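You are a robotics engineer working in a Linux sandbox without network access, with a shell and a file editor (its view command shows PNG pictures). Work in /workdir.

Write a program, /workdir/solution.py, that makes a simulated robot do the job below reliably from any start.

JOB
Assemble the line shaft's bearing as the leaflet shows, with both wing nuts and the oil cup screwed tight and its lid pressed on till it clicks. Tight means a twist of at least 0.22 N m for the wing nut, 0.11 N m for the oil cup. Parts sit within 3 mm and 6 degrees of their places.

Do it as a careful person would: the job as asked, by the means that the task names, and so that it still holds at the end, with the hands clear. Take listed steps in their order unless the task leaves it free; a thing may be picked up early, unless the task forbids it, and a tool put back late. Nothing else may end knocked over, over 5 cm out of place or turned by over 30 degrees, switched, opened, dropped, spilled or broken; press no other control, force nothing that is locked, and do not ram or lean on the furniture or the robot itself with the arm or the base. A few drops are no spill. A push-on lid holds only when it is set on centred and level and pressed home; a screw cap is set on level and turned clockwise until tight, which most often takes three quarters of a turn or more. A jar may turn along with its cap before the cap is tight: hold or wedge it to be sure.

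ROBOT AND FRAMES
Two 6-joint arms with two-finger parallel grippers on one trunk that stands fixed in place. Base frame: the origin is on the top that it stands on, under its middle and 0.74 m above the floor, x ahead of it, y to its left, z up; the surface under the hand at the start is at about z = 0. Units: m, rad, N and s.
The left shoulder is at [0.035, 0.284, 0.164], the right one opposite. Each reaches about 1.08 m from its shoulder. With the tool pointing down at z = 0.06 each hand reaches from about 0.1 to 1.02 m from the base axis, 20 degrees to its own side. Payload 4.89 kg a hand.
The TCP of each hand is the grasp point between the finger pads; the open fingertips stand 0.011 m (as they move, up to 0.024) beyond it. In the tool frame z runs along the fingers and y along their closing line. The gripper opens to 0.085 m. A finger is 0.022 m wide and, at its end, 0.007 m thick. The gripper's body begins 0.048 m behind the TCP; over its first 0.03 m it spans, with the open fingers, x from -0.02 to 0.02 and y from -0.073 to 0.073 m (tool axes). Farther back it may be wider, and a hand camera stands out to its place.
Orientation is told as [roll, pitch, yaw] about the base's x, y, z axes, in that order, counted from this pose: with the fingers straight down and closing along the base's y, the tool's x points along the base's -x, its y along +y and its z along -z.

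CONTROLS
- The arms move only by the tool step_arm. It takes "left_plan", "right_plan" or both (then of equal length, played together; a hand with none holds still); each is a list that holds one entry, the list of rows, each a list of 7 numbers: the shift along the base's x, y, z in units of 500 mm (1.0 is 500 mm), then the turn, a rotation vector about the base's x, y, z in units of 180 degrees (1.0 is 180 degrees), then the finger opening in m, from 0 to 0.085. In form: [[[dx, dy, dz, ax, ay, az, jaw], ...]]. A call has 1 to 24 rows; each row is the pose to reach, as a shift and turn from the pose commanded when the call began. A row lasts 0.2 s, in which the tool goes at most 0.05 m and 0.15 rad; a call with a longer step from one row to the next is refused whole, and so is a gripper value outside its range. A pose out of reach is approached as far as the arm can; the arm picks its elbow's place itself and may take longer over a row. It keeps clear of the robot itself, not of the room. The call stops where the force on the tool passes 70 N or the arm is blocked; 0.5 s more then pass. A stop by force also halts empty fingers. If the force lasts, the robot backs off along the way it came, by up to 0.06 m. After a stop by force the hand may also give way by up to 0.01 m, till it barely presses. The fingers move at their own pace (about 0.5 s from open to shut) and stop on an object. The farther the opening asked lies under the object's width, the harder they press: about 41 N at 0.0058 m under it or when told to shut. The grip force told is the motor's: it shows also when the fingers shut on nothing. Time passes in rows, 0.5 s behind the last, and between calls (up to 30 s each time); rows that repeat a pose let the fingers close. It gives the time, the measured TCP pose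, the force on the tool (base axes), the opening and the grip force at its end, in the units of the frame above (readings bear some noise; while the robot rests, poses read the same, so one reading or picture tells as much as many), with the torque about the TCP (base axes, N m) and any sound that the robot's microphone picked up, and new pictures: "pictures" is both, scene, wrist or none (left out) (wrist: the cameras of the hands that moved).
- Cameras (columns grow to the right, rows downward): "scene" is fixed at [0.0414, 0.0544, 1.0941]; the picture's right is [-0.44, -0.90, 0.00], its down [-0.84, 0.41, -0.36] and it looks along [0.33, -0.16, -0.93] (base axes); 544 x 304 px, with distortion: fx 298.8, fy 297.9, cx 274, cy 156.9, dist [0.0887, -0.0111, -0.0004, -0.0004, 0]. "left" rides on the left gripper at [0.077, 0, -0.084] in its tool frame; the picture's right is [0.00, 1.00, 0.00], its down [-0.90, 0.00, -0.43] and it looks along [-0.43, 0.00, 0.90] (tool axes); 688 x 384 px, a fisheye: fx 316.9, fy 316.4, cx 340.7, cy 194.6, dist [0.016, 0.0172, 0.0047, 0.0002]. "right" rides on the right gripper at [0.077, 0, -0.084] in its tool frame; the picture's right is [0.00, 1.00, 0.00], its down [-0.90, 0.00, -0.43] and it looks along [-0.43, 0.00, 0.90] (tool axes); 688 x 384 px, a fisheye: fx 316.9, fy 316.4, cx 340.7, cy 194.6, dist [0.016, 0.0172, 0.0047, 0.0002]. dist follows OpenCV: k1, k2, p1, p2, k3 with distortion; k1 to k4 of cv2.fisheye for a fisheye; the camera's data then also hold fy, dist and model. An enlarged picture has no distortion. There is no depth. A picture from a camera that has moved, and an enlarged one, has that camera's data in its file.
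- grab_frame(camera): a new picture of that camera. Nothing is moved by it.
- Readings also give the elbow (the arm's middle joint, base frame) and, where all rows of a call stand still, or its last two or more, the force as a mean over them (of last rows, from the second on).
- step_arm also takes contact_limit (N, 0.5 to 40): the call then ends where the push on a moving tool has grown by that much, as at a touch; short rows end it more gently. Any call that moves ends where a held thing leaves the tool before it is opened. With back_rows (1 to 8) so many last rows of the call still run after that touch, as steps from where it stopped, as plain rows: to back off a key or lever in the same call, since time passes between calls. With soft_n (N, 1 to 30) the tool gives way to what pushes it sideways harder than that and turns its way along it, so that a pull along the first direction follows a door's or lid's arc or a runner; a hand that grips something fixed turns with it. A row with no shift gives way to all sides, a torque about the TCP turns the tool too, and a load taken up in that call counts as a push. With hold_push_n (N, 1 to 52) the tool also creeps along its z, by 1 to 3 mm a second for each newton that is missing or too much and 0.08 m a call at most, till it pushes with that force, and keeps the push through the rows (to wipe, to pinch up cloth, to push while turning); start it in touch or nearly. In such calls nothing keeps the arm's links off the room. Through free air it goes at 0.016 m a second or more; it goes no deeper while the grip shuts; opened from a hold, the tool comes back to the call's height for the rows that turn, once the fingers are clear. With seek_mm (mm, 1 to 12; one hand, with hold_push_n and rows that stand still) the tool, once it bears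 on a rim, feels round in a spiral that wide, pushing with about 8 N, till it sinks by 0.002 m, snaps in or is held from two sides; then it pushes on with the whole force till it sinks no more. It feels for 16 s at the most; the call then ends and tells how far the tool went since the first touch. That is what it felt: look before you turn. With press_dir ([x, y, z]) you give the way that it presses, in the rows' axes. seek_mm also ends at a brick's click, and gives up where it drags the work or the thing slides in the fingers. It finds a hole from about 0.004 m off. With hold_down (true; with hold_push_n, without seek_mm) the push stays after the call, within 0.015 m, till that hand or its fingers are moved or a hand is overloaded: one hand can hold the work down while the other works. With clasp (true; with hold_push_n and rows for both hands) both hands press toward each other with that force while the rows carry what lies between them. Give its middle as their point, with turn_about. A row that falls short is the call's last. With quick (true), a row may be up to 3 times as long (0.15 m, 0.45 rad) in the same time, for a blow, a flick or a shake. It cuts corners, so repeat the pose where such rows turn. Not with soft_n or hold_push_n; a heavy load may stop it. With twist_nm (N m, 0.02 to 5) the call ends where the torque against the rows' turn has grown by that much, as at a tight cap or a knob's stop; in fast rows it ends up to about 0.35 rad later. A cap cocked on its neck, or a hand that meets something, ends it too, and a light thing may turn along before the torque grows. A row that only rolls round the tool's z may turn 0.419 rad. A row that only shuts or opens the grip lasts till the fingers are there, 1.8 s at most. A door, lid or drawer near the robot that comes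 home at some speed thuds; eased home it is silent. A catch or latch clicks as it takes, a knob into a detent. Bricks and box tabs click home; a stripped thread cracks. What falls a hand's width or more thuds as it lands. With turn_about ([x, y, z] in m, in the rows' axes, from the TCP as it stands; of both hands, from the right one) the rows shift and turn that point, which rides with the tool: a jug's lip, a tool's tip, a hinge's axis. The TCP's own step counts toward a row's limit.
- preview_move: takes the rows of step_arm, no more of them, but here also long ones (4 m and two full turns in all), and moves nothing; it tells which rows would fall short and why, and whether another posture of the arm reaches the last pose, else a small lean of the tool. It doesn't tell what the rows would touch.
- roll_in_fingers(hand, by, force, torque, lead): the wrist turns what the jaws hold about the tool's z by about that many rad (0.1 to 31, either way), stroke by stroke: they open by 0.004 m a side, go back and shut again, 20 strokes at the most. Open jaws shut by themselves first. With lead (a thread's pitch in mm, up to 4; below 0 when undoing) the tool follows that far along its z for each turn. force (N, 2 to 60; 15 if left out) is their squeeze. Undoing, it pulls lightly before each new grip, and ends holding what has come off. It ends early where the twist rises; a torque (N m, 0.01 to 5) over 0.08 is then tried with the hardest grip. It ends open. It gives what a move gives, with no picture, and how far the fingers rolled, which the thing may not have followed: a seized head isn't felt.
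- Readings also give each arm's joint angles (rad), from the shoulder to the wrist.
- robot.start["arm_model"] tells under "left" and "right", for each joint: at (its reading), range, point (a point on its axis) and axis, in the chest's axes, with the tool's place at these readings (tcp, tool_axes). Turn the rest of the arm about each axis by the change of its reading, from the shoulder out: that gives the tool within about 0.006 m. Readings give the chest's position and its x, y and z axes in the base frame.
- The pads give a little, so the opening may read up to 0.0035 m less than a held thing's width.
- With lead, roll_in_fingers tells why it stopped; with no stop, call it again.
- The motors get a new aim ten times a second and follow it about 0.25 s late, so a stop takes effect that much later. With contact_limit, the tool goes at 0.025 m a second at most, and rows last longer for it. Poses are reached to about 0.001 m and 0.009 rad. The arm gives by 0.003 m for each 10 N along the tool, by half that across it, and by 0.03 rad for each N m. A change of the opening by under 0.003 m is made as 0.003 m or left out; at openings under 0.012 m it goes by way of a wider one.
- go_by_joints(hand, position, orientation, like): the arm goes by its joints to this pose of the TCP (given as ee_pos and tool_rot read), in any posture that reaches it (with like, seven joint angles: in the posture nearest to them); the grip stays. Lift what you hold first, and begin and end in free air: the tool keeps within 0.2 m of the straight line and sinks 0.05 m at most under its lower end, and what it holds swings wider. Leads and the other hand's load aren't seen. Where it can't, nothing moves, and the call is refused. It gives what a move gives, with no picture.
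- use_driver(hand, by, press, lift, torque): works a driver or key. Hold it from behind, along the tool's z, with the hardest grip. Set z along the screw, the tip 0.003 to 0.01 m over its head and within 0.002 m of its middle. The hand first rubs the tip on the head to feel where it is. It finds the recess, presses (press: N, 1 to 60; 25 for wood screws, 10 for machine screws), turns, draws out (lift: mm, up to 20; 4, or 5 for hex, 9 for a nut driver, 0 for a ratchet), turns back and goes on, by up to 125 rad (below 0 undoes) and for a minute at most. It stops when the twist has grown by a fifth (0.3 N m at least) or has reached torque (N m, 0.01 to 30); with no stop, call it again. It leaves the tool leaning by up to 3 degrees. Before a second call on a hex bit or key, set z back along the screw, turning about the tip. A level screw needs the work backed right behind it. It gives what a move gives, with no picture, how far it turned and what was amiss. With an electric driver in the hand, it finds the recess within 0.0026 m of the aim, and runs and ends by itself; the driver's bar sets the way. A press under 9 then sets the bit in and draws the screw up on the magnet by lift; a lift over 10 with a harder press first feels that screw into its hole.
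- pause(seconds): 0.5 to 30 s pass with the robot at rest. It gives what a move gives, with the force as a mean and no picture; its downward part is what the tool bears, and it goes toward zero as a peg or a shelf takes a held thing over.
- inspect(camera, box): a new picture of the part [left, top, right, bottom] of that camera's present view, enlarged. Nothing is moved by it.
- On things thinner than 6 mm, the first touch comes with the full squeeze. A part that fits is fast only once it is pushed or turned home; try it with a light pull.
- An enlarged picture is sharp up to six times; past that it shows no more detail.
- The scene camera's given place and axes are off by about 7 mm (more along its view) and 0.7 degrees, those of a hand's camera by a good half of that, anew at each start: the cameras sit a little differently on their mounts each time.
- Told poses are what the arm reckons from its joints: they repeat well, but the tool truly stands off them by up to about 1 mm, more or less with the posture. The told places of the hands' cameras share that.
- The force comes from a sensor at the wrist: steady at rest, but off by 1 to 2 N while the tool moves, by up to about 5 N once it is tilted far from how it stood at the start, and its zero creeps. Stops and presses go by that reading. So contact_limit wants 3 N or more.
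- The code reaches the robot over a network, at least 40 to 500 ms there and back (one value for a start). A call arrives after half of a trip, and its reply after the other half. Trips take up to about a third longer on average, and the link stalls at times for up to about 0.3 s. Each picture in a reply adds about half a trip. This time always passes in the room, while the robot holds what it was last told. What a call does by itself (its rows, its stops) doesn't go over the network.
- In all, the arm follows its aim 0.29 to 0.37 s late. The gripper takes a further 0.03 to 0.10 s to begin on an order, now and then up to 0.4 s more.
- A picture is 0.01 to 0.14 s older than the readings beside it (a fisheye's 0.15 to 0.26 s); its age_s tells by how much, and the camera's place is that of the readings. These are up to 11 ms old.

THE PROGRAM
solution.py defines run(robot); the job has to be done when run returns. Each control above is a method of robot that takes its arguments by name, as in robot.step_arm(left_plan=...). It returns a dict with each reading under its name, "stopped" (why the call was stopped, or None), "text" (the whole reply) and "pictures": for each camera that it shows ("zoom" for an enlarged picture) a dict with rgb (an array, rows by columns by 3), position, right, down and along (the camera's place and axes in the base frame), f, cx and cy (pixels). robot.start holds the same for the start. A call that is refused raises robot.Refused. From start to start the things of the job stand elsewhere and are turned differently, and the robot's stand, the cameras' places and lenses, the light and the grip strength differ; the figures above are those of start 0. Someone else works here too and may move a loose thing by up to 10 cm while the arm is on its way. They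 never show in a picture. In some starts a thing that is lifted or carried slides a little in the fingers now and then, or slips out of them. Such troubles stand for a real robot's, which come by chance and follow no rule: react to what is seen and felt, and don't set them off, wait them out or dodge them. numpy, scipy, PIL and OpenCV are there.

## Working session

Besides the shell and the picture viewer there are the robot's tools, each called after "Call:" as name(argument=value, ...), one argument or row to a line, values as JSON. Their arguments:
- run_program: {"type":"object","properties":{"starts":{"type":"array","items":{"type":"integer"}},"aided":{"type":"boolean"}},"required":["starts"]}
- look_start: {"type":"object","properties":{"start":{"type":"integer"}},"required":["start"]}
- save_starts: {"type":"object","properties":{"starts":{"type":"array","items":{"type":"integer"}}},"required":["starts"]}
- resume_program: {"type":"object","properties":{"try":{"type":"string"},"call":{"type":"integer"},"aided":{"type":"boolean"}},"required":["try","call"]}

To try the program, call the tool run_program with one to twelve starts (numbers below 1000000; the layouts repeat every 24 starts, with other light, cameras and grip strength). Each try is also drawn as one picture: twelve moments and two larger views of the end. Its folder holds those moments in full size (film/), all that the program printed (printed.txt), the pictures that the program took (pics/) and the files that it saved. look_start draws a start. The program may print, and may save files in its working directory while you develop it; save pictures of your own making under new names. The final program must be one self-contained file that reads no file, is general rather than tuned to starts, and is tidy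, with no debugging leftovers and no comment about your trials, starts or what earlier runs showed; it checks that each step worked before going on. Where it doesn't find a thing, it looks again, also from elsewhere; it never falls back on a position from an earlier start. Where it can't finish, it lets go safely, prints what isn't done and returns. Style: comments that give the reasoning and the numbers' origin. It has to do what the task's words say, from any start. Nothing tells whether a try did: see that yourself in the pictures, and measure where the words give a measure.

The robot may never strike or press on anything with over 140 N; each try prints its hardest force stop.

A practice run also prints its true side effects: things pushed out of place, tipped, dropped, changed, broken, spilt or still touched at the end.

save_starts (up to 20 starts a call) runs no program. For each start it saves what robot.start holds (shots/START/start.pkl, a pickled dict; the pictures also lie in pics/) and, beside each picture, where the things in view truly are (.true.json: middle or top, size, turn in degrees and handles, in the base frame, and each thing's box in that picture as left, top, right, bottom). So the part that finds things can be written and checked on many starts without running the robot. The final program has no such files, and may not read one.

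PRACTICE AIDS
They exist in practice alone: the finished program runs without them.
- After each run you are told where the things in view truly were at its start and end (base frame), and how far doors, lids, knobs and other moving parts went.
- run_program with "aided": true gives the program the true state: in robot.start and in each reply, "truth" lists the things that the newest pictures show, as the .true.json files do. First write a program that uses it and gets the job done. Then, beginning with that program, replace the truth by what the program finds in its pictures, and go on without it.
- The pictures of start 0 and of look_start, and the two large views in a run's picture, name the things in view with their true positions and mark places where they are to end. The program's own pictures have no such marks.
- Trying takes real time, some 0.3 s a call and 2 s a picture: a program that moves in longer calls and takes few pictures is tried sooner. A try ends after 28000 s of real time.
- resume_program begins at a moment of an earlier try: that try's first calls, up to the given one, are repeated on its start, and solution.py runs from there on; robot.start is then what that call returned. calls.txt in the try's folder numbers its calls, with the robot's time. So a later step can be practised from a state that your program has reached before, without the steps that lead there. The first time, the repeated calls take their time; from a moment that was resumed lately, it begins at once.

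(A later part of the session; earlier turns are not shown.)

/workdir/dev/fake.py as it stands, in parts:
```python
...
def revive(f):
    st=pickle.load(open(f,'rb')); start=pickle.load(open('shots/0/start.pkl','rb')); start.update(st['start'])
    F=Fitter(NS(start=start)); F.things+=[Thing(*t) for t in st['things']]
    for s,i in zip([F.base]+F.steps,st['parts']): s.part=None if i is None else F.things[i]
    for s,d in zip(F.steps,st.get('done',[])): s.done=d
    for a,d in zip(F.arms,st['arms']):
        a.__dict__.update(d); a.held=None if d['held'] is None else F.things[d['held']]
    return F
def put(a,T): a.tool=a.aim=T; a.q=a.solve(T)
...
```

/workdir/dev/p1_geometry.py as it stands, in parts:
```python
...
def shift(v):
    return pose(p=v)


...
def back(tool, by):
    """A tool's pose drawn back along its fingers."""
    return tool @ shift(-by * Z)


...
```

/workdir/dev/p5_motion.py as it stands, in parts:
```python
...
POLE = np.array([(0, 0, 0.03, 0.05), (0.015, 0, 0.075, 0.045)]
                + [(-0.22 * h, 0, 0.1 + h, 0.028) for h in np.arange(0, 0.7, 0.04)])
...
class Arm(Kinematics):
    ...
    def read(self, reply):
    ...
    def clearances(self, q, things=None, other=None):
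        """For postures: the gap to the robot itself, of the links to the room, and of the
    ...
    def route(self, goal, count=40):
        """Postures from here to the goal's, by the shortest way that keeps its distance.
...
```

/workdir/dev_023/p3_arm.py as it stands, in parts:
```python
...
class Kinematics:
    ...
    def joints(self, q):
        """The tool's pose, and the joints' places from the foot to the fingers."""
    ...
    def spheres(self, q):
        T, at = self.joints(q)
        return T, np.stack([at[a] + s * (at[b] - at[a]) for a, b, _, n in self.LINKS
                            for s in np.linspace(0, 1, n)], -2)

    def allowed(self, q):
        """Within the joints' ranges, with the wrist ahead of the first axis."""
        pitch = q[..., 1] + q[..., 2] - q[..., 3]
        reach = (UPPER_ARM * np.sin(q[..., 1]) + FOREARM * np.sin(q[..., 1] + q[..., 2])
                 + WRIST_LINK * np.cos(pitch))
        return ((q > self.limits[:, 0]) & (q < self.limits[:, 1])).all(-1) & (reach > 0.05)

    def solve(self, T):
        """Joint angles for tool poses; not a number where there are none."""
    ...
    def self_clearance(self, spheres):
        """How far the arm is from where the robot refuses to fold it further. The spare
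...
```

```bash
cd /workdir && cat dev/h.py dev/e1.py dev/e3.py; tail -20 tmp/e.py; cat dev/fake.py; cat tmp/st.sh tmp/a.py tmp/sv.py
```

```text
# ======== development harness
import pickle, time, traceback, base64, zlib
KIND={'half brass':'brass','collared shaft':'shaft','boxwood spacer':'spacer','iron yoke':'yoke','wing nut':'nut','oil cup':'cup','oil cup lid':'lid','bearing pedestal':'pedestal'}
np.set_printoptions(precision=4,suppress=True,linewidth=200)
class Spy:
    def __init__(s,r,state):
        s.r=r; s.Refused=r.Refused; s.shots=[]; s.F=None; s.truth=[]; s.n=0; s.t=0; s.verbose=False; s.log=open('log.txt','w'); s.shotfile=open('shots.bin','wb')
        s.start=dict(r.start)
        if state: s.start={**r.start,**state['start']}; s.n=state['n']
        s.truth=r.start.get('truth') or []
    def __getattr__(s,name):
        f=getattr(s.r,name)
        def call(**kw):
            o=f(**kw); s.n+=1; s.t=o.get('t',s.t)
            if o.get('truth'): s.truth=o['truth']
            if name=='inspect':
                a=s.F.arms[kw['camera']=='right']; z=dict(o['pictures']['zoom'])
                z.update(hand=a.name,tool=a.tool,width=a.width,otool=a.other.tool,owidth=a.other.width,n=s.n,truth=o.get('truth'),mount=a.mount,things=[(t.kind,t.T) for t in s.F.things])
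                z['rgb']=cv2.imencode('.png',z['rgb'])[1]; s.shotfile.write(pickle.dumps(z)); s.shotfile.flush(); s.shots.append(0); line=f'{s.n} inspect {a.name}'
            else:
                h=kw.get('hand') or ('left' if 'left_plan' in kw else 'right' if 'right_plan' in kw else None)
                line=f'{s.n} t{s.t:.1f} {name} '+' '.join(f'{k}={v if not k.endswith("plan") else len(v[0])}' for k,v in kw.items())
                for h in [h] if h else ['left','right']:
                    line+=f" | {np.round(o[h+'_ee_pos'],4)} F{np.round(o[h+'_contact_force'],1)} M{np.round(o[h+'_torque'],3)} w{o[h+'_gripper_width']} g{o[h+'_grip_force']}"
                words=[l for l in o['text'].split('\n') if not l.startswith(('t:','left_','right_','chest','head pan','left joints','right joints')) and l.strip()]
                if o['stopped'] or words: line+=f" {words or o['stopped']}"
            print(line,file=s.log,flush=True)
            if s.verbose: print('     ',line)
            return o
        return call
def true_error(robot,thing):
    c=[t for t in robot.truth if KIND.get(t['name'])==thing.kind]
    if not c: return 'no truth'
    t=min(c,key=lambda t:np.linalg.norm(t['centre']-thing.middle))
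    return f"true-est {np.round((t['centre']-thing.middle)*1000,1)} tilt {t['tilt']} yaw {t['yaw']}"
def checkpoint(F,robot,name):
    idx=lambda t: None if t is None else F.things.index(t)
    keep={k:robot.start[k] for k in('arm_model','chest position')}
    keep['pictures']={h:{**robot.start['pictures'][h],'rgb':np.zeros((384,688,3),np.uint8)} for h in('left','right')}
    st=dict(n=robot.n,start=keep,things=[(t.kind,t.T,t.leeway) for t in F.things],parts=[idx(s.part) for s in [F.base]+F.steps],done=[s.done for s in F.steps],stale=F.stale,surveys=F.surveys,
        arms=[dict(mount=a.mount,jaw=a.jaw,aim=a.aim,grip=a.grip,span=getattr(a,'span',0),held=idx(a.held),tool=a.tool,q=a.q,width=a.width) for a in F.arms])
    pickle.dump(st,open(f'cp_{name}.pkl','wb')); print(f'# checkpoint {name} at call {robot.n}, t {robot.t:.0f}, real {time.time()-T0:.0f}',file=robot.log)
def restore(F,st):
    F.things+=[Thing(k,T,l) for k,T,l in st['things']]
    F.stale,F.surveys=st['stale'],st['surveys']
    for s,d in zip(F.steps,st['done']): s.done=d
    for s,i in zip([F.base]+F.steps,st['parts']): s.part=None if i is None else F.things[i]
    for a,d in zip(F.arms,st['arms']):
        a.__dict__.update(d); a.held=None if d['held'] is None else F.things[d['held']]
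def run(robot):
    global T0; T0=time.time()
    st=pickle.loads(zlib.decompress(base64.b64decode(STATE))) if STATE else None
    if st and 'left_ee_pos' not in robot.start: robot.start=robot.pause(seconds=0.5); st['n']+=1
    robot=Spy(robot,st); F=robot.F=Fitter(robot); F.robot=robot
    if st: restore(F,st)
    try: experiment(F,robot)
    except Exception: traceback.print_exc(file=__import__('sys').stdout)
    finally:
import builtins
QUIET=True
def trace(F,robot):
    say=builtins.print
    def both(*a,**k):
        if k.get('loud',True) and not (QUIET and ': ' in str(a[0])): say(*a,**{x:y for x,y in k.items() if x!='loud'})
        if 'file' not in k: say('#',*a,file=robot.log,flush=True)
    globals()['print']=both
    def note(*a): both('  ',*a,loud=False)
    F.note=note
    def wrap(name,after):
        f=getattr(F,name)
        def g(*a,**k):
            t0=time.process_time()
            try: r=f(*a,**k)
            except Trouble:
                with contextlib.suppress(Exception): after('TROUBLE',*a,**k)
                raise
            after(r,*a,**k); return r
        setattr(F,name,g)
    R=lambda x,n=2: round(float(x),n)
    mis=lambda s,p: [R(v*1000,1) for v in s.misfit(p)]
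    wrap('examine',lambda r,p: note('examine',p.kind,R(p.match),np.round(p.middle,4),R(np.degrees(angle(p.T[:3,2],Z)),0),true_error(robot,p)))
    wrap('confirm',lambda r,kind,*a: r<0.6 and note('confirm',kind,R(r)))
    wrap('plan',lambda r,*a: note('plan',r and (r[0].arm.name,R(r[0].cost),R(r[0].width,3),r[0].spare,r[1] and (R(r[1].width,3),np.round(r[2][:3,3],2)))))
    wrap('gauge',lambda r,arm,views,mate=None: note('gauge',R(arm.held.match),mate and R(mate.match),mate and mis(next(s for s in F.steps if not s.done),arm.held)))
    wrap('lower',lambda r,arm,step: note('lower',R(r*1000,1),mis(step,arm.held),arm.force))
    wrap('inspect',lambda r,arm,step: note('inspect',R(step.part.match),R(step.on.part.match),mis(step,step.part),true_error(robot,step.part)))
    wrap('tighten',lambda r,*a: note('tighten',R(r)))
    wrap('start_thread',lambda r,arm,step: checkpoint(F,robot,f'started{F.steps.index(step)}'))
    def surveyed(r):
        for t in F.things:
            if t not in F.assembly() and t.kind in MADE_OF and (F.surveys==1 or t.kind==next(s for s in F.steps if not s.done).kind): note('found',t.kind,np.round(t.middle,3),R(t.match),true_error(robot,t))
        checkpoint(F,robot,f'survey{F.surveys}')
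    wrap('survey',surveyed)
    do=F.do
    def traced(step):
        if step.done: return
        note('====',step.name); do(step); checkpoint(F,robot,str(F.steps.index(step)))
    F.do=traced
def whole(F,robot,last=9):
    if STATE:
        for step in F.steps[:last+1]:
            F.do(step)
            if not step.done: break
    else: F.assemble()
    F.stand_clear()
    print('UNDONE',[s.name for s in F.steps if not s.done])
def experiment(F,robot):
    trace(F,robot); whole(F,robot)
exec_note=None
def inject(F,robot,p_near=0.3,p_far=0.12,most=2):
    rng=np.random.default_rng(int(abs(robot.start['left_ee_pos'][0])*1e5)+SEED)
    S=dict(mode=None,count=0,step=None)
    mount=F.mount
    def mounting(step):
        if step is not S['step']: S.update(step=step,count=0)
        u=rng.random(); S['mode']=None if S['count']>=most else 'near' if u<p_near else 'far' if u<p_near+p_far else None
        S['radius']=rng.uniform(0.0,0.11); S['rows']=rng.integers(3,30); S['low']=rng.random()<0.3
        return mount(step)
    F.mount=mounting
    def patch(arm):
        orig=arm.follow
        def follow(poses,**o):
            if arm.held and S['mode'] and not o and len(poses) and arm.other.held is None and gap(poses[-1],arm.aim)[0]>0.002:
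                k=None
                if S['mode']=='far':
                    S['rows']-=len(poses)
                    if S['rows']<=0: k=len(poses)+S['rows']
                else:
                    d=np.linalg.norm((apply(np.array(poses)@arm.grip,arm.held.shape.middle)-S['step'].target[:3,3])[:,:2],axis=1)
                    if S['low']:
                        if d[0]<0.012 and d[-1]<0.012 and S['step'].part is None: k=len(poses)
                    elif (d<S['radius']+0.004).any(): k=int(np.argmax(d<S['radius']+0.004))+1
                if k:
                    S['mode']=None; S['count']+=1
                    orig(poses[:k]); j=arm.jaw; F.note('INJECT drop',arm.held.kind,np.round(arm.held.middle,3),'in pedestal frame',np.round(apply(inv(F.base.part.T),arm.held.middle),3))
                    arm.jaw=min(WIDE,arm.span+0.025); orig([arm.aim]*3); arm.jaw=j; r=orig([arm.aim]*2); r['stopped']='left the tool'; return r
            return orig(poses,**o)
        arm.follow=follow
    for arm in F.arms: patch(arm)
SEED=0
            if arm.held and S['mode'] and not o and len(poses) and arm.other.held is None and gap(poses[-1],arm.aim)[0]>0.002:
                k=None
                if S['mode']=='far':
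                    S['rows']-=len(poses)
                    if S['rows']<=0: k=len(poses)+S['rows']
                else:
                    d=np.linalg.norm((apply(np.array(poses)@arm.grip,arm.held.shape.middle)-S['step'].target[:3,3])[:,:2],axis=1)
                    if S['low']:
                        if d[0]<0.012 and d[-1]<0.012 and S['step'].part is None: k=len(poses)
                    elif (d<S['radius']+0.004).any(): k=int(np.argmax(d<S['radius']+0.004))+1
                if k:
                    S['mode']=None; S['count']+=1
                    orig(poses[:k]); j=arm.jaw; F.note('INJECT drop',arm.held.kind,np.round(arm.held.middle,3),'in pedestal frame',np.round(apply(inv(F.base.part.T),arm.held.middle),3))
                    arm.jaw=min(WIDE,arm.span+0.025); orig([arm.aim]*3); arm.jaw=j; r=orig([arm.aim]*2); r['stopped']='left the tool'; return r
            return orig(poses,**o)
        arm.follow=follow
    for arm in F.arms: patch(arm)
SEED=0
def experiment(F,robot):
    trace(F,robot); inject(F,robot); whole(F,robot)
exec(open('dev/sets.py').read()); load(7,8)
def world(f):
    d=pickle.load(open(f.replace('shots','cal'),'rb')); start=pickle.load(open('shots/0/start.pkl','rb'))
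    F=Fitter(NS(start=start)); F.base.part=Thing('pedestal',d['ped'],FLAT); F.things+=[F.base.part]+[Thing(k,T) for k,T in d['big'].items()]+[Thing(p[0],p[2]) for p in d['parts']]
    lb=d['big']['left board']; F.things.append(Thing('brass',lb@pose(DOWN@turn(np.pi/2*Z),(0.035,0.002,0.01))))
    return F
def revive(f):
    st=pickle.load(open(f,'rb')); start=pickle.load(open('shots/0/start.pkl','rb')); start.update(st['start'])
    F=Fitter(NS(start=start)); F.things+=[Thing(*t) for t in st['things']]
    for s,i in zip([F.base]+F.steps,st['parts']): s.part=None if i is None else F.things[i]
    for s,d in zip(F.steps,st.get('done',[])): s.done=d
    for a,d in zip(F.arms,st['arms']):
        a.__dict__.update(d); a.held=None if d['held'] is None else F.things[d['held']]
    return F
def put(a,T): a.tool=a.aim=T; a.q=a.solve(T)
def shots(run,a=0,b=1e9):
    if os.path.exists(f'runs/{run}/shots.pkl'): S=pickle.load(open(f'runs/{run}/shots.pkl','rb'))
    else:
        S=[]; f=open(f'runs/{run}/shots.bin','rb')
        while f.peek(1): S.append(pickle.load(f))
    return [z for z in S if a<=z['n']<=b]
#!/bin/bash
# story of a run: notes only, with the call number before each
awk '/^[0-9]/ {n=$1; next} /^#/ {sub(/^# */,""); if ($1=="checkpoint"||$1=="gauge"||$1=="lower"||$1=="tighten") next; gsub(/true-est/,"te"); gsub(/  +/," "); print n, $0}' /workdir/runs/$1/log.txt | cut -c1-${2:-150}
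exec(open('dev/fake.py').read())
kinds=sys.argv[3].split(',') if len(sys.argv)>3 else None
for f in RUNS[int(sys.argv[1]):int(sys.argv[2])]:
    F=world(f); print(f)
    for step in F.steps:
        parts=F.loose(step.kind)
        if not parts: step.part=Thing(step.kind,step.target); F.things.append(step.part); continue
        part=min(parts,key=lambda t: angle(t.T[:3,2],step.target[:3,2])*(not t.shape.flips)); t0=time.time()
        if not kinds or step.kind in kinds:
            plan=F.plan(step,part)
            if plan:
                p,t,w=plan; T=part.T@p.grasp
                s=f'{p.arm.name} w{p.width*1000:.0f} sp{p.spare*1000:.0f} cost{p.cost:.1f} tilt{np.degrees(angle(T[:3,2],-Z)):.0f}'
                if t: s+=f' -> w{t.width*1000:.0f} at {np.round(w[:3,3],2)} spread{np.degrees(angle(p.grasp[:3,2],t.grasp[:3,2])):.0f}'
                q=t or p; c,T=F.placing(q.arm,step,part,inv(q.grasp),q.width); s+=f' place {c:.1f}'
            else: s='ROUGH '+' '.join(f'{p.cost:.1f}/w{p.width*1000:.0f}' for p in rough_picks(F.nearest_arm(part),part,F.others(part),[]))
            print(f'  {step.name:17s} {np.round(part.middle,3)} t{np.degrees(angle(part.T[:3,2],Z)):.0f} {s} ({time.time()-t0:.1f}s)')
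        part.T=step.target; step.part=part
exec(open('dev/fake.py').read())
def rss(): 
for run in sys.argv[1:]:
    S=shots(run,0,48); F=revive(f'runs/{run}/cp_survey1.pkl'); V,arms=mkviews(S)
    for h,a in zip(('left','right'),F.arms): arms[h].mount=a.mount
    wide=V[:4]+V[7:11]; t0=time.process_time()
    F.things[:]=[t for t in F.things if t.kind not in MADE_OF]
    F.find_parts(wide,[0.005],(0,-0.66),(0.7,0.66)); 
    tr=[t for z in S for t in z['truth'] or []]
    def err(t): return min([np.linalg.norm(np.array(x['centre'])-t.middle) for x in tr if KIND.get(x['name'])==t.kind],default=9)
    print(run,rss(),round(time.process_time()-t0),F.missing(),' '.join(f'{t.kind}:{t.merit:.2f}/{err(t)*1000:.0f}' for t in F.things if t.kind in MADE_OF))
```

```bash
cd /workdir && cat dev/sets.py; grep -n -B22 -A6 "no free way" runs/025_start98/log.txt | sed -n 1,40p | cut -c1-260; ls runs/025_start98 runs/025_start114
```

```text
exec(open('dev/off.py').read()); load(1,2,3,4,5,6)
KIND={'half brass':'brass','collared shaft':'shaft','boxwood spacer':'spacer','iron yoke':'yoke','wing nut':'nut','oil cup':'cup','oil cup lid':'lid'}
RUNS=sorted(glob.glob('runs/009_*/shots.pkl')+glob.glob('runs/010_*/shots.pkl'))
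def dataset(f,cal=True):
    S=pickle.load(open(f,'rb')); V,arms=mkviews(S)
    for v,z in zip(V,S): v.truth=z['truth'] or []
    c=f.replace('shots','cal')
    if cal and os.path.exists(c):
        d=pickle.load(open(c,'rb'))
        for h in arms: arms[h].mount=d[h]
    return V,arms
def truth_of(views,name,near=None):
    c=[t for v in views for t in v.truth if t['name']==name]
    if near is not None: c.sort(key=lambda t:np.linalg.norm(np.subtract(t['centre'],near)))
    return c[0] if c else None
577-499 t1115.9 step_arm left_plan=15 | [0.4535 0.0434 0.2047] F[-0.4 -1.  -2. ] M[-0.04  0.02 -0.04] w0.0851 g0.0
578-500 t1117.0 step_arm left_plan=1 | [0.4535 0.0435 0.2046] F[-0.1 -0.1 -2.2] M[-0.15  0.06 -0.03] w0.0851 g0.0
579-501 t1118.7 pause seconds=1.0 | [0.4535 0.0435 0.2046] F[-0.1 -0.3 -2.1] M[-0.12  0.06 -0.03] w0.0851 g0.1 | [ 0.4296 -0.0125  0.1446] F[ 1.4 -3.9  0.8] M[0.02 0.19 0.46] w0.0442 g37.8
580-502 inspect right
581-503 inspect left
582-#    gauge 0.76 None None
583-504 t1120.8 step_arm right_plan=1 | [ 0.4291 -0.0134  0.1444] F[ 1.3 -3.7  0.9] M[-0.02  0.21  0.44] w0.0442 g37.8
584-505 t1122.5 step_arm left_plan=2 | [0.4535 0.0434 0.2045] F[ 0.3 -0.3 -1.9] M[-0.11  0.09 -0.07] w0.0304 g0.0
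585-506 t1124.2 step_arm left_plan=4 | [0.4461 0.0215 0.1719] F[-0.7 -0.1 -0.9] M[-0.07 -0.04  0.03] w0.0304 g0.0
586-507 t1125.9 pause seconds=1.0 | [0.4463 0.0215 0.1721] F[-0.4 -0.1 -1.1] M[-0.08 -0.02  0.02] w0.0304 g0.1 | [ 0.4291 -0.0134  0.1444] F[ 1.3 -3.5  1.1] M[-0.06  0.23  0.42] w0.0442 g38.5
587-508 inspect right
588-509 inspect left
589-#    gauge 0.79 None None
590-510 t1128.4 step_arm left_plan=2 | [0.4463 0.0216 0.172 ] F[-0.3  0.  -1.1] M[-0.1  0.   0. ] w0.0243 g0.1
591-511 t1129.5 step_arm left_plan=1 | [0.4454 0.0182 0.168 ] F[ 0.2 -1.2 -1.1] M[ 0.06  0.07 -0.06] w0.0243 g0.1
592-512 t1130.7 step_arm left_plan=2 | [0.4455 0.0183 0.168 ] F[ 0.  -0.8 -1.1] M[ 0.02  0.05 -0.04] w0.0243 g0.0
593-513 t1131.8 step_arm left_plan=1 | [0.4443 0.0187 0.1689] F[ 0.6 -1.7 -1.4] M[ 0.1   0.12 -0.11] w0.0243 g0.0
594-514 t1134.5 step_arm left_plan=9 contact_limit=6 | [0.4406 0.0045 0.1481] F[-0.1 -0.4 -1.6] M[-0.07  0.06 -0.03] w0.0243 g0.0
595-515 t1136.0 step_arm left_plan=2 | [0.4407 0.0045 0.1482] F[-0.2 -0.2 -1.3] M[-0.04  0.04 -0.02] w0.0182 g38.3
596-516 t1137.2 pause seconds=0.5 | [0.4407 0.0045 0.1482] F[-0.4 -0.3 -1.3] M[-0.03 -0.01 -0.01] w0.0182 g37.9 | [ 0.4291 -0.0134  0.1443] F[ 1.8 -3.6  0.6] M[-0.12  0.31  0.46] w0.0442 g38.1
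597-517 t1138.7 step_arm right_plan=2 | [ 0.4291 -0.0134  0.1443] F[ 1.8 -3.6  1.7] M[-0.06  0.26  0.49] w0.056 g0.0
598-518 t1141.2 step_arm right_plan=8 | [ 0.3863 -0.065   0.1639] F[ 1.7 -3.4  0.9] M[0.01 0.18 0.45] w0.056 g0.0
599:# first wing nut: no free way for the right arm
600:# first wing nut: no free way for the right arm
601:# first wing nut: no free way for the right arm
602:# first wing nut: no free way for the right arm
603:# first wing nut: no free way for the right arm
604:# first wing nut: no free way for the right arm
605:# first wing nut: no free way for the right arm
606:# first wing nut: no free way for the right arm
607:# first wing nut: no free way for the right arm
608:# first wing nut: no free way for the right arm
609:# first wing nut: no free way for the right arm
610:# first wing nut: no free way for the right arm
611:# first wing nut: no free way for the right arm
612-# checkpoint 6 at call 518, t 1141, real 1530
613-519 t1176.9 step_arm left_plan=24 contact_limit=5 | [0.4407 0.0041 0.0302] F[-0.3 -0.5 -0.8] M[-0.04  0.   -0.01] w0.0182 g37.8
614-521 t1179.6 step_arm left_plan=2 | [0.4408 0.0042 0.0307] F[-0.8 -0.9  1.1] M[-0.02  0.03  0.02] w0.025 g0.0
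615-522 t1181.4 step_arm left_plan=5 | [0.4478 0.0325 0.0707] F[-0.1 -0.6 -1.4] M[-0.04  0.03 -0.01] w0.0243 g0.0
616-523 t1185.8 step_arm left_plan=17 | [0.3298 0.4994 0.3299] F[ 0.4 -0.6 -0.4] M[ 0.12  0.06 -0.01] w0.0851 g0.0
runs/025_start114:
calls.txt
cp_0.pkl
cp_1.pkl
cp_2.pkl
cp_3.pkl
cp_4.pkl
cp_5.pkl
cp_6.pkl
cp_7.pkl
cp_8.pkl
cp_started6.pkl
cp_started7.pkl
cp_survey1.pkl
cp_survey2.pkl
cp_survey3.pkl
film
film.png
log.txt
pics
printed.txt
shots.bin
solution.py

runs/025_start98:
calls.txt
cp_0.pkl
cp_1.pkl
cp_2.pkl
cp_3.pkl
cp_4.pkl
cp_5.pkl
cp_6.pkl
cp_survey1.pkl
cp_survey2.pkl
cp_survey3.pkl
film
film.png
log.txt
pics
printed.txt
shots.bin
solution.py
```

```bash
cd /workdir && cat > tmp/r.py <<'E'
exec(open('dev/fake.py').read())
for f in ('runs/025_start98/cp_6.pkl','runs/025_start114/cp_8.pkl'):
    F=revive(f); L,R=F.arms
    print(f, 'q',np.round(R.q,2), 'allowed',R.allowed(R.q), 'Lq',np.round(L.q,2))
    print('limits',R.limits.T)
    print('clear',R.clearances(np.array([R.q,R.solve(R.rest)])))
    for by in (0,0.03,0.06,0.1,0.13):
        for up in (0,0.04,0.09,0.16):
            q=R.solve(shift(up*Z)@back(R.tool,by))
            print(by,up,np.round(q,2),None if np.isnan(q).any() else np.round(np.array(R.clearances(q[None])).ravel(),3))
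    for a in (R,L):
        try: print(a.name,len(a.route(a.solve(a.rest))))
        except Trouble as t: print(t)
E
python tmp/r.py
```

```text
runs/025_start98/cp_6.pkl q [0.22 0.53 2.71 4.45 0.96 2.67] allowed True Lq [ 0.32  0.18  2.06  2.29  0.96 -0.38]
limits [[-2.93706    -1.62806     0.3        -1.12192     0.25       -3.02433   ]
 [ 2.93706     1.92477     2.83234     4.73475     2.89159265  3.02433   ]]
clear (array([-0.00963473,  0.05992659]), array([0.042, 0.042]), array([0.05991526, 0.06      ]))
0 0 [0.22 0.53 2.71 4.45 0.96 2.67] [-0.01   0.042  0.06 ]
0 0.04 [0.22 0.31 2.71 4.23 0.96 2.67] [-0.003  0.042  0.06 ]
0 0.09 [0.22 0.04 2.68 3.94 0.96 2.67] [0.008 0.042 0.06 ]
0 0.16 [ 0.22 -0.24  2.59  3.57  0.96  2.67] [0.039 0.042 0.06 ]
0.03 0 [0.13 0.51 2.81 4.5  0.87 2.62] [-0.013  0.042  0.06 ]
0.03 0.04 [0.13 0.22 2.8  4.21 0.87 2.62] [-0.011  0.042  0.06 ]
0.03 0.09 [ 0.13 -0.1   2.76  3.84  0.87  2.62] [0.006 0.042 0.06 ]
0.03 0.16 [ 0.13 -0.4   2.65  3.43  0.87  2.62] [0.049 0.042 0.06 ]
0.06 0 [nan nan nan nan nan nan] None
0.06 0.04 [nan nan nan nan nan nan] None
0.06 0.09 [ 0.   -0.32  2.83  3.65  0.75  2.55] [-0.023  0.04   0.06 ]
0.06 0.16 [ 0.   -0.61  2.69  3.22  0.75  2.55] [0.031 0.042 0.06 ]
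0.1 0 [nan nan nan nan nan nan] None
0.1 0.04 [nan nan nan nan nan nan] None
0.1 0.09 [nan nan nan nan nan nan] None
0.1 0.16 [-0.3  -1.07  2.7   2.55  0.49  2.29] [0.027 0.042 0.06 ]
0.13 0 [nan nan nan nan nan nan] None
0.13 0.04 [nan nan nan nan nan nan] None
0.13 0.09 [nan nan nan nan nan nan] None
0.13 0.16 [nan nan nan nan nan nan] None
no free way for the right arm
left 38
runs/025_start114/cp_8.pkl q [ 0.25  0.45  2.69  4.33  0.97 -0.48] allowed True Lq [ 0.3   0.16  2.05  2.23  0.96 -0.39]
limits [[-2.93706    -1.62806     0.3        -1.12192     0.25       -3.02433   ]
 [ 2.93706     1.92477     2.83234     4.73475     2.89159265  3.02433   ]]
clear (array([-0.00824176,  0.0599412 ]), array([0.042, 0.042]), array([0.04831317, 0.06      ]))
0 0 [ 0.25  0.45  2.69  4.33  0.97 -0.48] [-0.008  0.042  0.049]
0 0.04 [ 0.25  0.23  2.69  4.11  0.97 -0.48] [-0.     0.042  0.06 ]
0 0.09 [ 0.25 -0.01  2.65  3.83  0.97 -0.48] [0.011 0.042 0.06 ]
0 0.16 [ 0.25 -0.26  2.56  3.48  0.97 -0.48] [0.042 0.042 0.06 ]
0.03 0 [ 0.16  0.39  2.79  4.34  0.89 -0.52] [-0.005  0.042  0.06 ]
0.03 0.04 [ 0.16  0.13  2.77  4.06  0.89 -0.52] [0.001 0.042 0.06 ]
0.03 0.09 [ 0.16 -0.16  2.72  3.73  0.89 -0.52] [0.021 0.042 0.06 ]
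0.03 0.16 [ 0.16 -0.41  2.61  3.36  0.89 -0.52] [0.065 0.042 0.06 ]
0.06 0 [nan nan nan nan nan nan] None
0.06 0.04 [nan nan nan nan nan nan] None
0.06 0.09 [ 0.04 -0.36  2.79  3.55  0.79 -0.59] [-0.004  0.042  0.06 ]
0.06 0.16 [ 0.04 -0.61  2.65  3.16  0.79 -0.59] [0.05  0.042 0.06 ]
0.1 0 [nan nan nan nan nan nan] None
0.1 0.04 [nan nan nan nan nan nan] None
0.1 0.09 [nan nan nan nan nan nan] None
0.1 0.16 [-0.21 -0.98  2.66  2.65  0.56 -0.8 ] [0.043 0.042 0.06 ]
0.13 0 [nan nan nan nan nan nan] None
0.13 0.04 [nan nan nan nan nan nan] None
0.13 0.09 [nan nan nan nan nan nan] None
0.13 0.16 [nan nan nan nan nan nan] None
no free way for the right arm
left 38
```

```bash
cd /workdir && cat > tmp/r.py <<'E'
exec(open('dev/fake.py').read())
for f in ('runs/025_start98/cp_6.pkl','runs/025_start114/cp_8.pkl'):
    F=revive(f); L,R=F.arms
    s=R.spheres(R.q)[1]; print('self',R.self_clearance(s))
    o=L.spheres(L.q)[1]; d=np.linalg.norm(s[:,None]-o,axis=-1)-R.RADII[:,None]-R.RADII-0.035; print('other',d.min(),np.unravel_index(d.argmin(),d.shape))
    d=np.linalg.norm(s[3:,None]-POLE[:,:3],axis=-1)-R.RADII[3:,None]-POLE[:,3]-0.025; print('pole',d.min(),np.unravel_index(d.argmin(),d.shape))
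    print(np.round(np.array(R.joints(R.q)[1]),3))
    put(L,L.rest)
    t0=time.time()
    try: print(len(R.route(R.solve(R.rest))))
    except Trouble as t: print(t)
    print(time.time()-t0)
E
python tmp/r.py
```

```text
self 0.02459203294680537
other -0.009634725802591074 (np.int64(47), np.int64(47))
pole 0.1673018717085594 (np.int64(2), np.int64(1))
[[ 0.06  -0.42   0.033]
 [ 0.06  -0.42   0.164]
 [ 0.029 -0.285  0.164]
 [ 0.24  -0.237  0.53 ]
 [ 0.269 -0.365  0.53 ]
 [ 0.231 -0.374  0.14 ]
 [ 0.202 -0.25   0.14 ]
 [ 0.237 -0.242  0.234]
 [ 0.325 -0.138  0.193]
 [ 0.325 -0.107  0.266]
 [ 0.379 -0.149  0.198]
 [ 0.41  -0.082  0.171]
 [ 0.301 -0.092  0.173]
 [ 0.363 -0.048  0.156]]
61
0.17375469207763672
self 0.031676352693778914
other -0.008241756015702068 (np.int64(47), np.int64(47))
pole 0.16797550992053575 (np.int64(2), np.int64(1))
[[ 0.06  -0.42   0.033]
 [ 0.06  -0.42   0.164]
 [ 0.026 -0.286  0.164]
 [ 0.204 -0.241  0.547]
 [ 0.236 -0.368  0.547]
 [ 0.237 -0.368  0.155]
 [ 0.206 -0.245  0.155]
 [ 0.242 -0.235  0.248]
 [ 0.327 -0.131  0.204]
 [ 0.33  -0.161  0.13 ]
 [ 0.303 -0.085  0.184]
 [ 0.364 -0.041  0.166]
 [ 0.382 -0.14   0.209]
 [ 0.412 -0.074  0.181]]
55
0.09585428237915039
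```

```bash
cd /workdir && for r in runs/02[345]_*; do grep -H -B1 -A1 "left the tool\|slipped" $r/log.txt | grep -v INJECT | cut -c1-330 | grep "left the tool\|leaves\|slip" | head -4; done | cut -c1-330 | head -50
```

```text
runs/023_start101/log.txt:548 t942.2 step_arm right_plan=4 | [ 0.199  -0.0718  0.1288] F[0.7 0.3 0. ] M[-0.07  0.09  0.11] w0.0257 g3.1 ['stopped in row 4 (right hand): the held thing left the tool; the commanded pose is now the measured one']
runs/023_start101/log.txt:551 t946.7 step_arm right_plan=3 | [ 0.1987 -0.0719  0.1289] F[0.4 0.  0. ] M[0.   0.07 0.01] w0.0236 g0.1 ['stopped in row 3 (right hand): the held thing left the tool; the commanded pose is now the measured one']
runs/023_start101/log.txt:824 t1364.2 step_arm right_plan=3 | [ 0.3205 -0.0644  0.1294] F[0.9 0.  0.3] M[0.01 0.13 0.  ] w0.0264 g0.1 ['stopped in row 3 (right hand): the held thing left the tool; the commanded pose is now the measured one']
runs/023_start103/log.txt:614 t1185.7 step_arm left_plan=3 | [0.1777 0.0796 0.1291] F[2.7 0.5 0.2] M[-0.07  0.34 -0.02] w0.0242 g0.1 ['stopped in row 3 (left hand): the held thing left the tool; the commanded pose is now the measured one']
runs/023_start103/log.txt:910 t1699.7 step_arm left_plan=3 | [0.2923 0.1135 0.1279] F[ 1.3 -0.8  1. ] M[0.13 0.16 0.01] w0.0238 g0.2 ['stopped in row 3 (left hand): the held thing left the tool; the commanded pose is now the measured one']
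runs/023_start106/log.txt:840 t1757.8 step_arm right_plan=3 | [0.141  0.0124 0.1279] F[-1.1  0.7  0.7] M[-0.08 -0.13 -0.01] w0.0235 g0.0 ['stopped in row 3 (right hand): the held thing left the tool; the commanded pose is now the measured one']
runs/023_start110/log.txt:573 t1162.3 step_arm left_plan=3 | [ 0.2839 -0.0177  0.1251] F[ 0.   0.2 -1.3] M[-0.02  0.01 -0.02] w0.0236 g0.0 ['stopped in row 3 (left hand): the held thing left the tool; the commanded pose is now the measured one']
runs/023_start110/log.txt:584 t1181.5 step_arm left_plan=3 | [ 0.2849 -0.0178  0.1315] F[-0.3  0.2 -1. ] M[-0.01 -0.02 -0.04] w0.0239 g0.0 ['stopped in row 3 (left hand): the held thing left the tool; the commanded pose is now the measured one']
runs/023_start110/log.txt:608 t1230.0 step_arm right_plan=2 | [ 0.2224 -0.2997  0.0443] F[2.8 1.1 2.7] M[ 0.01  0.19 -0.11] w0.0 g32.9 ['stopped in row 2 (right hand): the held thing left the tool; the commanded pose is now the measured one']
runs/023_start110/log.txt:890 t1746.1 step_arm left_plan=3 | [0.1746 0.0303 0.1253] F[-0.1  0.7 -1.3] M[-0.1  -0.03 -0.03] w0.0239 g0.0 ['stopped in row 3 (left hand): the held thing left the tool; the commanded pose is now the measured one']
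runs/024_start100/log.txt:501 t962.0 step_arm left_plan=3 | [0.2196 0.067  0.122 ] F[ 0.2 -0.5 -0.5] M[ 0.05  0.   -0.01] w0.0243 g0.1 ['stopped in row 2 (left hand): the held thing left the tool; the commanded pose is now the measured one']
runs/024_start100/log.txt:696 t1316.8 step_arm left_plan=3 | [0.3382 0.0849 0.1223] F[ 0.   0.1 -1. ] M[-0.05 -0.01  0.01] w0.0236 g0.1 ['stopped in row 3 (left hand): the held thing left the tool; the commanded pose is now the measured one']
runs/024_start107/log.txt:769 t1628.7 step_arm left_plan=4 | [ 0.1772 -0.0771  0.1203] F[ 0.6  0.1 -0.4] M[-0.03  0.09  0.11] w0.0256 g3.5 ['head pan, tilt: [-0.185, 1.155]', 'stopped in row 4 (left hand): the held thing left the tool; the commanded pose is now the measured one']
runs/024_start107/log.txt:770 t1629.8 step_arm left_plan=4 | [ 0.1773 -0.0771  0.1205] F[ 0.8 -0.2 -0.2] M[-0.01  0.11  0.58] w0.0252 g18.9 ['head pan, tilt: [-0.185, 1.155]', 'stopped in row 3 (left hand): the held thing left the tool; the commanded pose is now the measured one']
runs/024_start107/log.txt:771 t1630.9 step_arm left_plan=3 | [ 0.1773 -0.077   0.1205] F[ 0.7  0.4 -0.4] M[-0.05  0.1   0.02] w0.0235 g0.1 ['head pan, tilt: [-0.185, 1.155]', 'stopped in row 2 (left hand): the held thing left the tool; the commanded pose is now the measured one']
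runs/024_start107/log.txt:973 t2047.0 step_arm right_plan=19 | [ 0.2634 -0.1223  0.21  ] F[-0.5 -0.4  0.8] M[ 0.05 -0.08  0.01] w0.0 g23.4 ['head pan, tilt: [-0.185, 1.155]', 'stopped in row 16 (right hand): the held thing left the tool; the commanded pose is now the measured one']
runs/024_start108/log.txt:67 t176.5 step_arm left_plan=22 | [0.5434 0.3307 0.2195] F[-0.6  0.  -1.4] M[ 0.04 -0.1   0.  ] w0.0384 g0.0 ['heard: thud', 'stopped in row 14 (left hand): the held thing left the tool; the commanded pose is now the measured one']
runs/024_start108/log.txt:# lower half brass: the brass has slipped out
runs/024_start108/log.txt:560 t1228.8 step_arm left_plan=3 | [0.2754 0.0242 0.1221] F[-0.3  0.6  0.1] M[-0.04 -0.08  0.21] w0.0252 g2.8 ['stopped in row 2 (left hand): the held thing left the tool; the commanded pose is now the measured one']
runs/024_start108/log.txt:753 t1648.5 step_arm left_plan=3 | [0.3595 0.1089 0.1217] F[-0.3  0.2  0.1] M[-0.01 -0.09  0.03] w0.0237 g0.2 ['stopped in row 3 (left hand): the held thing left the tool; the commanded pose is now the measured one']
runs/024_start112/log.txt:491 t925.8 step_arm left_plan=3 | [0.34   0.0191 0.1201] F[-0.5 -0.4 -0.5] M[ 0.05 -0.06  0.  ] w0.0239 g0.1 ['stopped in row 3 (left hand): the held thing left the tool; the commanded pose is now the measured one']
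runs/024_start112/log.txt:682 t1275.1 step_arm left_plan=3 | [0.2776 0.1215 0.1215] F[-0.4 -1.2 -0.9] M[ 0.17 -0.06  0.01] w0.0239 g0.0 ['stopped in row 3 (left hand): the held thing left the tool; the commanded pose is now the measured one']
runs/024_start118/log.txt:313 t631.8 step_arm right_plan=9 contact_limit=14 | [ 0.3559 -0.4607  0.0478] F[-0.2 -0.3  0.4] M[0.   0.   0.02] w0.0077 g0.1 ['stopped in row 4 (right hand): the held thing left the tool; the commanded pose is now the measured one']
runs/024_start118/log.txt:# first wing nut: the nut has slipped out
runs/024_start118/log.txt:501 t996.1 step_arm left_plan=3 | [ 0.2964 -0.0944  0.1208] F[-1.   1.3  1.1] M[-0.19 -0.11 -0.01] w0.0245 g0.1 ['stopped in row 3 (left hand): the held thing left the tool; the commanded pose is now the measured one']
runs/024_start118/log.txt:693 t1371.1 step_arm left_plan=3 | [ 0.1779 -0.0764  0.1212] F[-0.6  0.2  0.2] M[-0.04 -0.07 -0.02] w0.0236 g0.0 ['stopped in row 3 (left hand): the held thing left the tool; the commanded pose is now the measured one']
runs/025_start102/log.txt:# lower half brass: the brass has slipped out
runs/025_start102/log.txt:# first spacer: the spacer has slipped out
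runs/025_start102/log.txt:# first spacer: the spacer has slipped out
runs/025_start102/log.txt:# second spacer: the spacer has slipped out
runs/025_start104/log.txt:# lower half brass: the brass has slipped out
runs/025_start104/log.txt:# upper half brass: the brass has slipped out
runs/025_start104/log.txt:# upper half brass: the brass has slipped out
runs/025_start104/log.txt:# yoke: the yoke has slipped out
runs/025_start105/log.txt:# shaft: the shaft has slipped out
runs/025_start105/log.txt:# shaft: the shaft has slipped out
runs/025_start105/log.txt:# upper half brass: the brass has slipped out
runs/025_start105/log.txt:# upper half brass: the brass has slipped out
runs/025_start111/log.txt:# lower half brass: the brass has slipped out
runs/025_start111/log.txt:# second spacer: the spacer has slipped out
runs/025_start111/log.txt:# first wing nut: the nut has slipped out
runs/025_start111/log.txt:# first wing nut: the nut has slipped out
runs/025_start114/log.txt:# lower half brass: the brass has slipped out
runs/025_start114/log.txt:# lower half brass: the brass has slipped out
runs/025_start114/log.txt:# upper half brass: the brass has slipped out
runs/025_start115/log.txt:# shaft: the shaft has slipped out
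runs/025_start115/log.txt:# shaft: the shaft has slipped out
runs/025_start115/log.txt:# upper half brass: the brass has slipped out
runs/025_start96/log.txt:# lower half brass: the brass has slipped out
runs/025_start98/log.txt:# upper half brass: the brass has slipped out
```

```bash
cd /workdir && for s in 96 105; do echo == $s; tmp/st.sh 025_start$s 140 | tail -48 | head -40; done; cat dev/off.py
```

```text
== 96
2 ==== lower half brass
48 found yoke [ 0.321 -0.396 0.024] 0.73 te [-0. 0.1 2.2] tilt 22 yaw -178.0
48 found lid [ 0.316 -0.251 0.022] 0.75 te [0.7 0.5 0.5] tilt 0 yaw 163.0
48 found cup [ 0.211 -0.274 0.014] 0.65 te [-0.4 0.2 -0.4] tilt 58 yaw 154.0
48 found nut [ 0.209 -0.2 0.007] 0.63 te [ 0.2 0.5 -0.1] tilt 112 yaw -112.0
48 found brass [0.363 0.288 0.02 ] 0.54 te [-0.7 -0.2 2.8] tilt 180 yaw 81.0
48 found spacer [0.431 0.324 0.018] 0.7 te [-0.1 -0.6 -1.8] tilt 0 yaw -121.0
48 found nut [ 0.319 -0.195 0.019] 0.61 te [-0.5 0.4 -1.8] tilt 112 yaw 79.0
48 found spacer [0.42 0.197 0.013] 0.61 te [-0.5 -0.5 0.4] tilt 43 yaw 55.0
48 found brass [0.206 0.323 0.012] 0.43 te [-0.6 0.3 1. ] tilt 0 yaw 172.0
48 found shaft [0.343 0.151 0.016] 0.42 te [-0.8 -1.4 3. ] tilt 155 yaw 103.0
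55 examine brass 0.74 [0.2055 0.3225 0.0122] 1.0 te [-0.5 0.5 0.8] tilt 0 yaw 172.0
55 plan ('left', 2.97, 0.052, 0.003, None)
67 INJECT drop brass [0.297 0.062 0.162] in pedestal frame [0.013 0.01 0.162]
78 examine brass 0.73 [0.297 0.0619 0.0782] 7.0 te [-130. 106.1 -65.2] tilt 180 yaw -160.0
121 found brass [0.363 0.289 0.024] 0.54 te [-0.8 -0.9 -0.5] tilt 180 yaw 81.0
121 found brass [0.168 0.168 0.011] 0.51 te [-1.2 -0. 1.8] tilt 180 yaw -160.0
128 examine brass 0.76 [0.3629 0.2879 0.0227] 180.0 te [-0.9 0.1 0.3] tilt 180 yaw 81.0
128 plan ('left', 1.63, 0.038, 0.003, (0.052, array([0.27, 0.19, 0.19])))
185 inspect 0.84 0.8 [0.4, 0.1, 6.0] te [0.3 0.1 0.1] tilt 0 yaw 15.0
185 ==== shaft
196 examine shaft 0.44 [0.3429 0.1511 0.0166] 88.0 te [-0.9 -1.1 2.4] tilt 154 yaw 103.0
196 shaft: the shaft is not where it was
241 found shaft [ 0.477 -0.071 0.053] 0.38 te [-135.2 220.9 -34.3] tilt 154 yaw 103.0
247 examine shaft 0.38 [ 0.4772 -0.0709 0.0533] 88.0 te [-135.2 220.9 -34.3] tilt 154 yaw 103.0
247 shaft: the shaft is not where it was
322 shaft: no shaft is found
392 shaft: no shaft is found
451 found shaft [-0.072 0.346 0.023] 0.4 te [ 414.2 -196. -4. ] tilt 154 yaw 103.0
457 examine shaft 0.4 [-0.0722 0.346 0.023 ] 76.0 te [ 414.2 -196. -4. ] tilt 154 yaw 103.0
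457 shaft: the shaft is not where it was
530 shaft: no shaft is found
600 shaft: no shaft is found
674 shaft: no shaft is found
749 shaft: no shaft is found
819 shaft: no shaft is found
894 shaft: no shaft is found
969 shaft: no shaft is found
1039 found shaft [-0.078 0.298 0.027] 0.35 te [ 419.6 -148.4 -7.9] tilt 154 yaw 103.0
1046 examine shaft 0.35 [-0.0776 0.2984 0.0269] 95.0 te [ 419.6 -148.4 -7.9] tilt 154 yaw 103.0
== 105
419 plan ('left', 1.58, 0.026, 0.006, None)
450 inspect 0.76 0.69 [0.2, 0.6, 13.0] te [ 1.2 -0.7 -1.4] tilt 0 yaw 43.0
450 ==== second spacer
459 examine spacer 0.85 [0.2866 0.278 0.0173] 0.0 te [-0.6 -1. -1.3] tilt 0 yaw -78.0
459 plan ('left', 1.0, 0.026, 0.006, None)
470 second spacer: the fingers did not shut on the spacer as they should
480 examine spacer 0.86 [0.2866 0.2779 0.0175] 0.0 te [23.4 66.1 -1.5] tilt 0 yaw -49.0
480 second spacer: the spacer is not where it was
523 found spacer [0.31 0.345 0.018] 0.73 te [-0.1 -0.5 -1.6] tilt 0 yaw -49.0
530 examine spacer 0.84 [0.3101 0.3448 0.0172] 1.0 te [-0.1 -0.8 -1.2] tilt 0 yaw -49.0
530 plan ('left', 1.85, 0.026, 0.006, None)
541 INJECT drop spacer [0.359 0.06 0.12 ] in pedestal frame [0.064 0.014 0.12 ]
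543 second spacer: the spacer has slipped out
552 examine spacer 0.85 [0.3591 0.0594 0.104 ] 0.0 te [ 14.9 25.6 -68. ] tilt 45 yaw -47.0
552 second spacer: the spacer is not where it was
597 found spacer [ 0.168 -0.548 0.014] 0.36 te [ 68. 595.9 57.8] tilt 0 yaw 43.0
603 examine spacer 0.61 [ 0.123 -0.5265 -0.0173] 66.0 te [113. 574.5 89.3] tilt 0 yaw 43.0
603 plan None
603 second spacer: the spacer lay where it could not be taken for mounting
613 examine spacer 0.61 [ 0.123 -0.5265 -0.0173] 66.0 te [113. 574.5 89.3] tilt 0 yaw 43.0
613 second spacer: the spacer is not where it was
659 found spacer [ 0.389 -0.552 0.009] 0.51 te [-152.7 599.9 62.8] tilt 0 yaw 43.0
665 examine spacer 0.54 [ 0.4031 -0.5584 -0.006 ] 60.0 te [-167.1 606.4 78. ] tilt 0 yaw 43.0
665 plan None
665 second spacer: the spacer lay where it could not be taken for mounting
674 examine spacer 0.54 [ 0.4031 -0.5584 -0.006 ] 60.0 te [-167.1 606.4 78. ] tilt 0 yaw 43.0
674 second spacer: the spacer is not where it was
718 found spacer [ 0.568 -0.049 -0.01 ] 0.86 te [-193.7 133.9 46. ] tilt 45 yaw -47.0
726 examine spacer 0.86 [ 0.5677 -0.0489 -0.01 ] 71.0 te [-193.7 133.9 46. ] tilt 45 yaw -47.0
726 second spacer: the spacer is not where it was
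773 found spacer [0.505 0.314 0.016] 0.42 te [-131.4 -229. 19.8] tilt 45 yaw -47.0
780 examine spacer 0.42 [0.5054 0.314 0.0162] 74.0 te [-131.4 -229. 19.8] tilt 45 yaw -47.0
780 second spacer: the spacer is not where it was
825 found spacer [ 0.392 -0.55 0.015] 0.5 te [-156.3 597.9 57.4] tilt 0 yaw 43.0
831 examine spacer 0.5 [ 0.3923 -0.5499 0.0146] 69.0 te [-156.3 597.9 57.4] tilt 0 yaw 43.0
831 second spacer: the spacer is not where it was
875 found spacer [ 0.488 -0.015 -0.004] 0.57 te [-114.1 100.4 40.4] tilt 45 yaw -47.0
881 examine spacer 0.57 [ 0.4881 -0.0154 -0.0044] 67.0 te [-114.1 100.4 40.4] tilt 45 yaw -47.0
881 second spacer: the spacer is not where it was
928 found spacer [ 0.155 -0.558 -0.003] 0.43 te [ 80.9 605.9 74.6] tilt 0 yaw 43.0
# offline helpers: load the program's parts and recorded pictures
import pickle, glob, time, sys, os, json
from types import SimpleNamespace as NS
def load(*parts):
    for p in parts: exec(compile(open(glob.glob(f'/workdir/dev/p{p}_*.py')[0]).read(),f'p{p}','exec'),globals())
def mkviews(S):
    for z in S:
        if z['rgb'].ndim<3: z['rgb']=cv2.imdecode(z['rgb'],1)
    arms={h:NS(name=h,mount=np.eye(4),tool=shift([0,0,5.]),width=0.085) for h in('left','right')}
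    far=NS(tool=shift([0,0,5.]),width=0.085); V=[]
    for z in S:
        a=arms[z['hand']]; a.tool=z['tool']; a.width=z.get('width',0.085); a.other=NS(tool=z.get('otool',far.tool),width=z.get('owidth',0.085))
        v=View(z,a); v.tag=z.get('tag'); V.append(v)
    return V,arms
def overlay(v,things,size=None,crop=True,off=None,gamma=0.7,others=()):
    im=np.uint8(255*(v.rgb[:,:,::-1]/255.)**gamma).copy(); allp=[]
    for t in things:
        e=Edges(v,t.shape,t.T,others,most=1500); 
        if len(e.points): allp.append(v.project(apply(t.T,e.points)+(0 if off is None else off)))
    P=np.concatenate(allp) if allp else np.array([[0,0],[687,687.]])
    c=(P.min(0)+P.max(0))/2; h=(P.max(0)-P.min(0)).max()*0.6+5
    if not crop: c=np.array([344,344.]); h=344
    size=size or 688; k=size/2/h
    im=cv2.warpAffine(im,np.array([[k,0,size/2-k*c[0]],[0,k,size/2-k*c[1]]]),(size,size),flags=cv2.INTER_LINEAR)
    for p in (P-c)*k+size/2: cv2.circle(im,(int(p[0]*16),int(p[1]*16)),10,(255,255,0),-1,cv2.LINE_AA,4)
    return im
def sheet(ims,cols,name='tmp/v.png'):
    ims=list(ims)
    while len(ims)%cols: ims.append(ims[0]*0)
    cv2.imwrite(name,np.vstack([np.hstack(ims[i:i+cols]) for i in range(0,len(ims),cols)]))
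```

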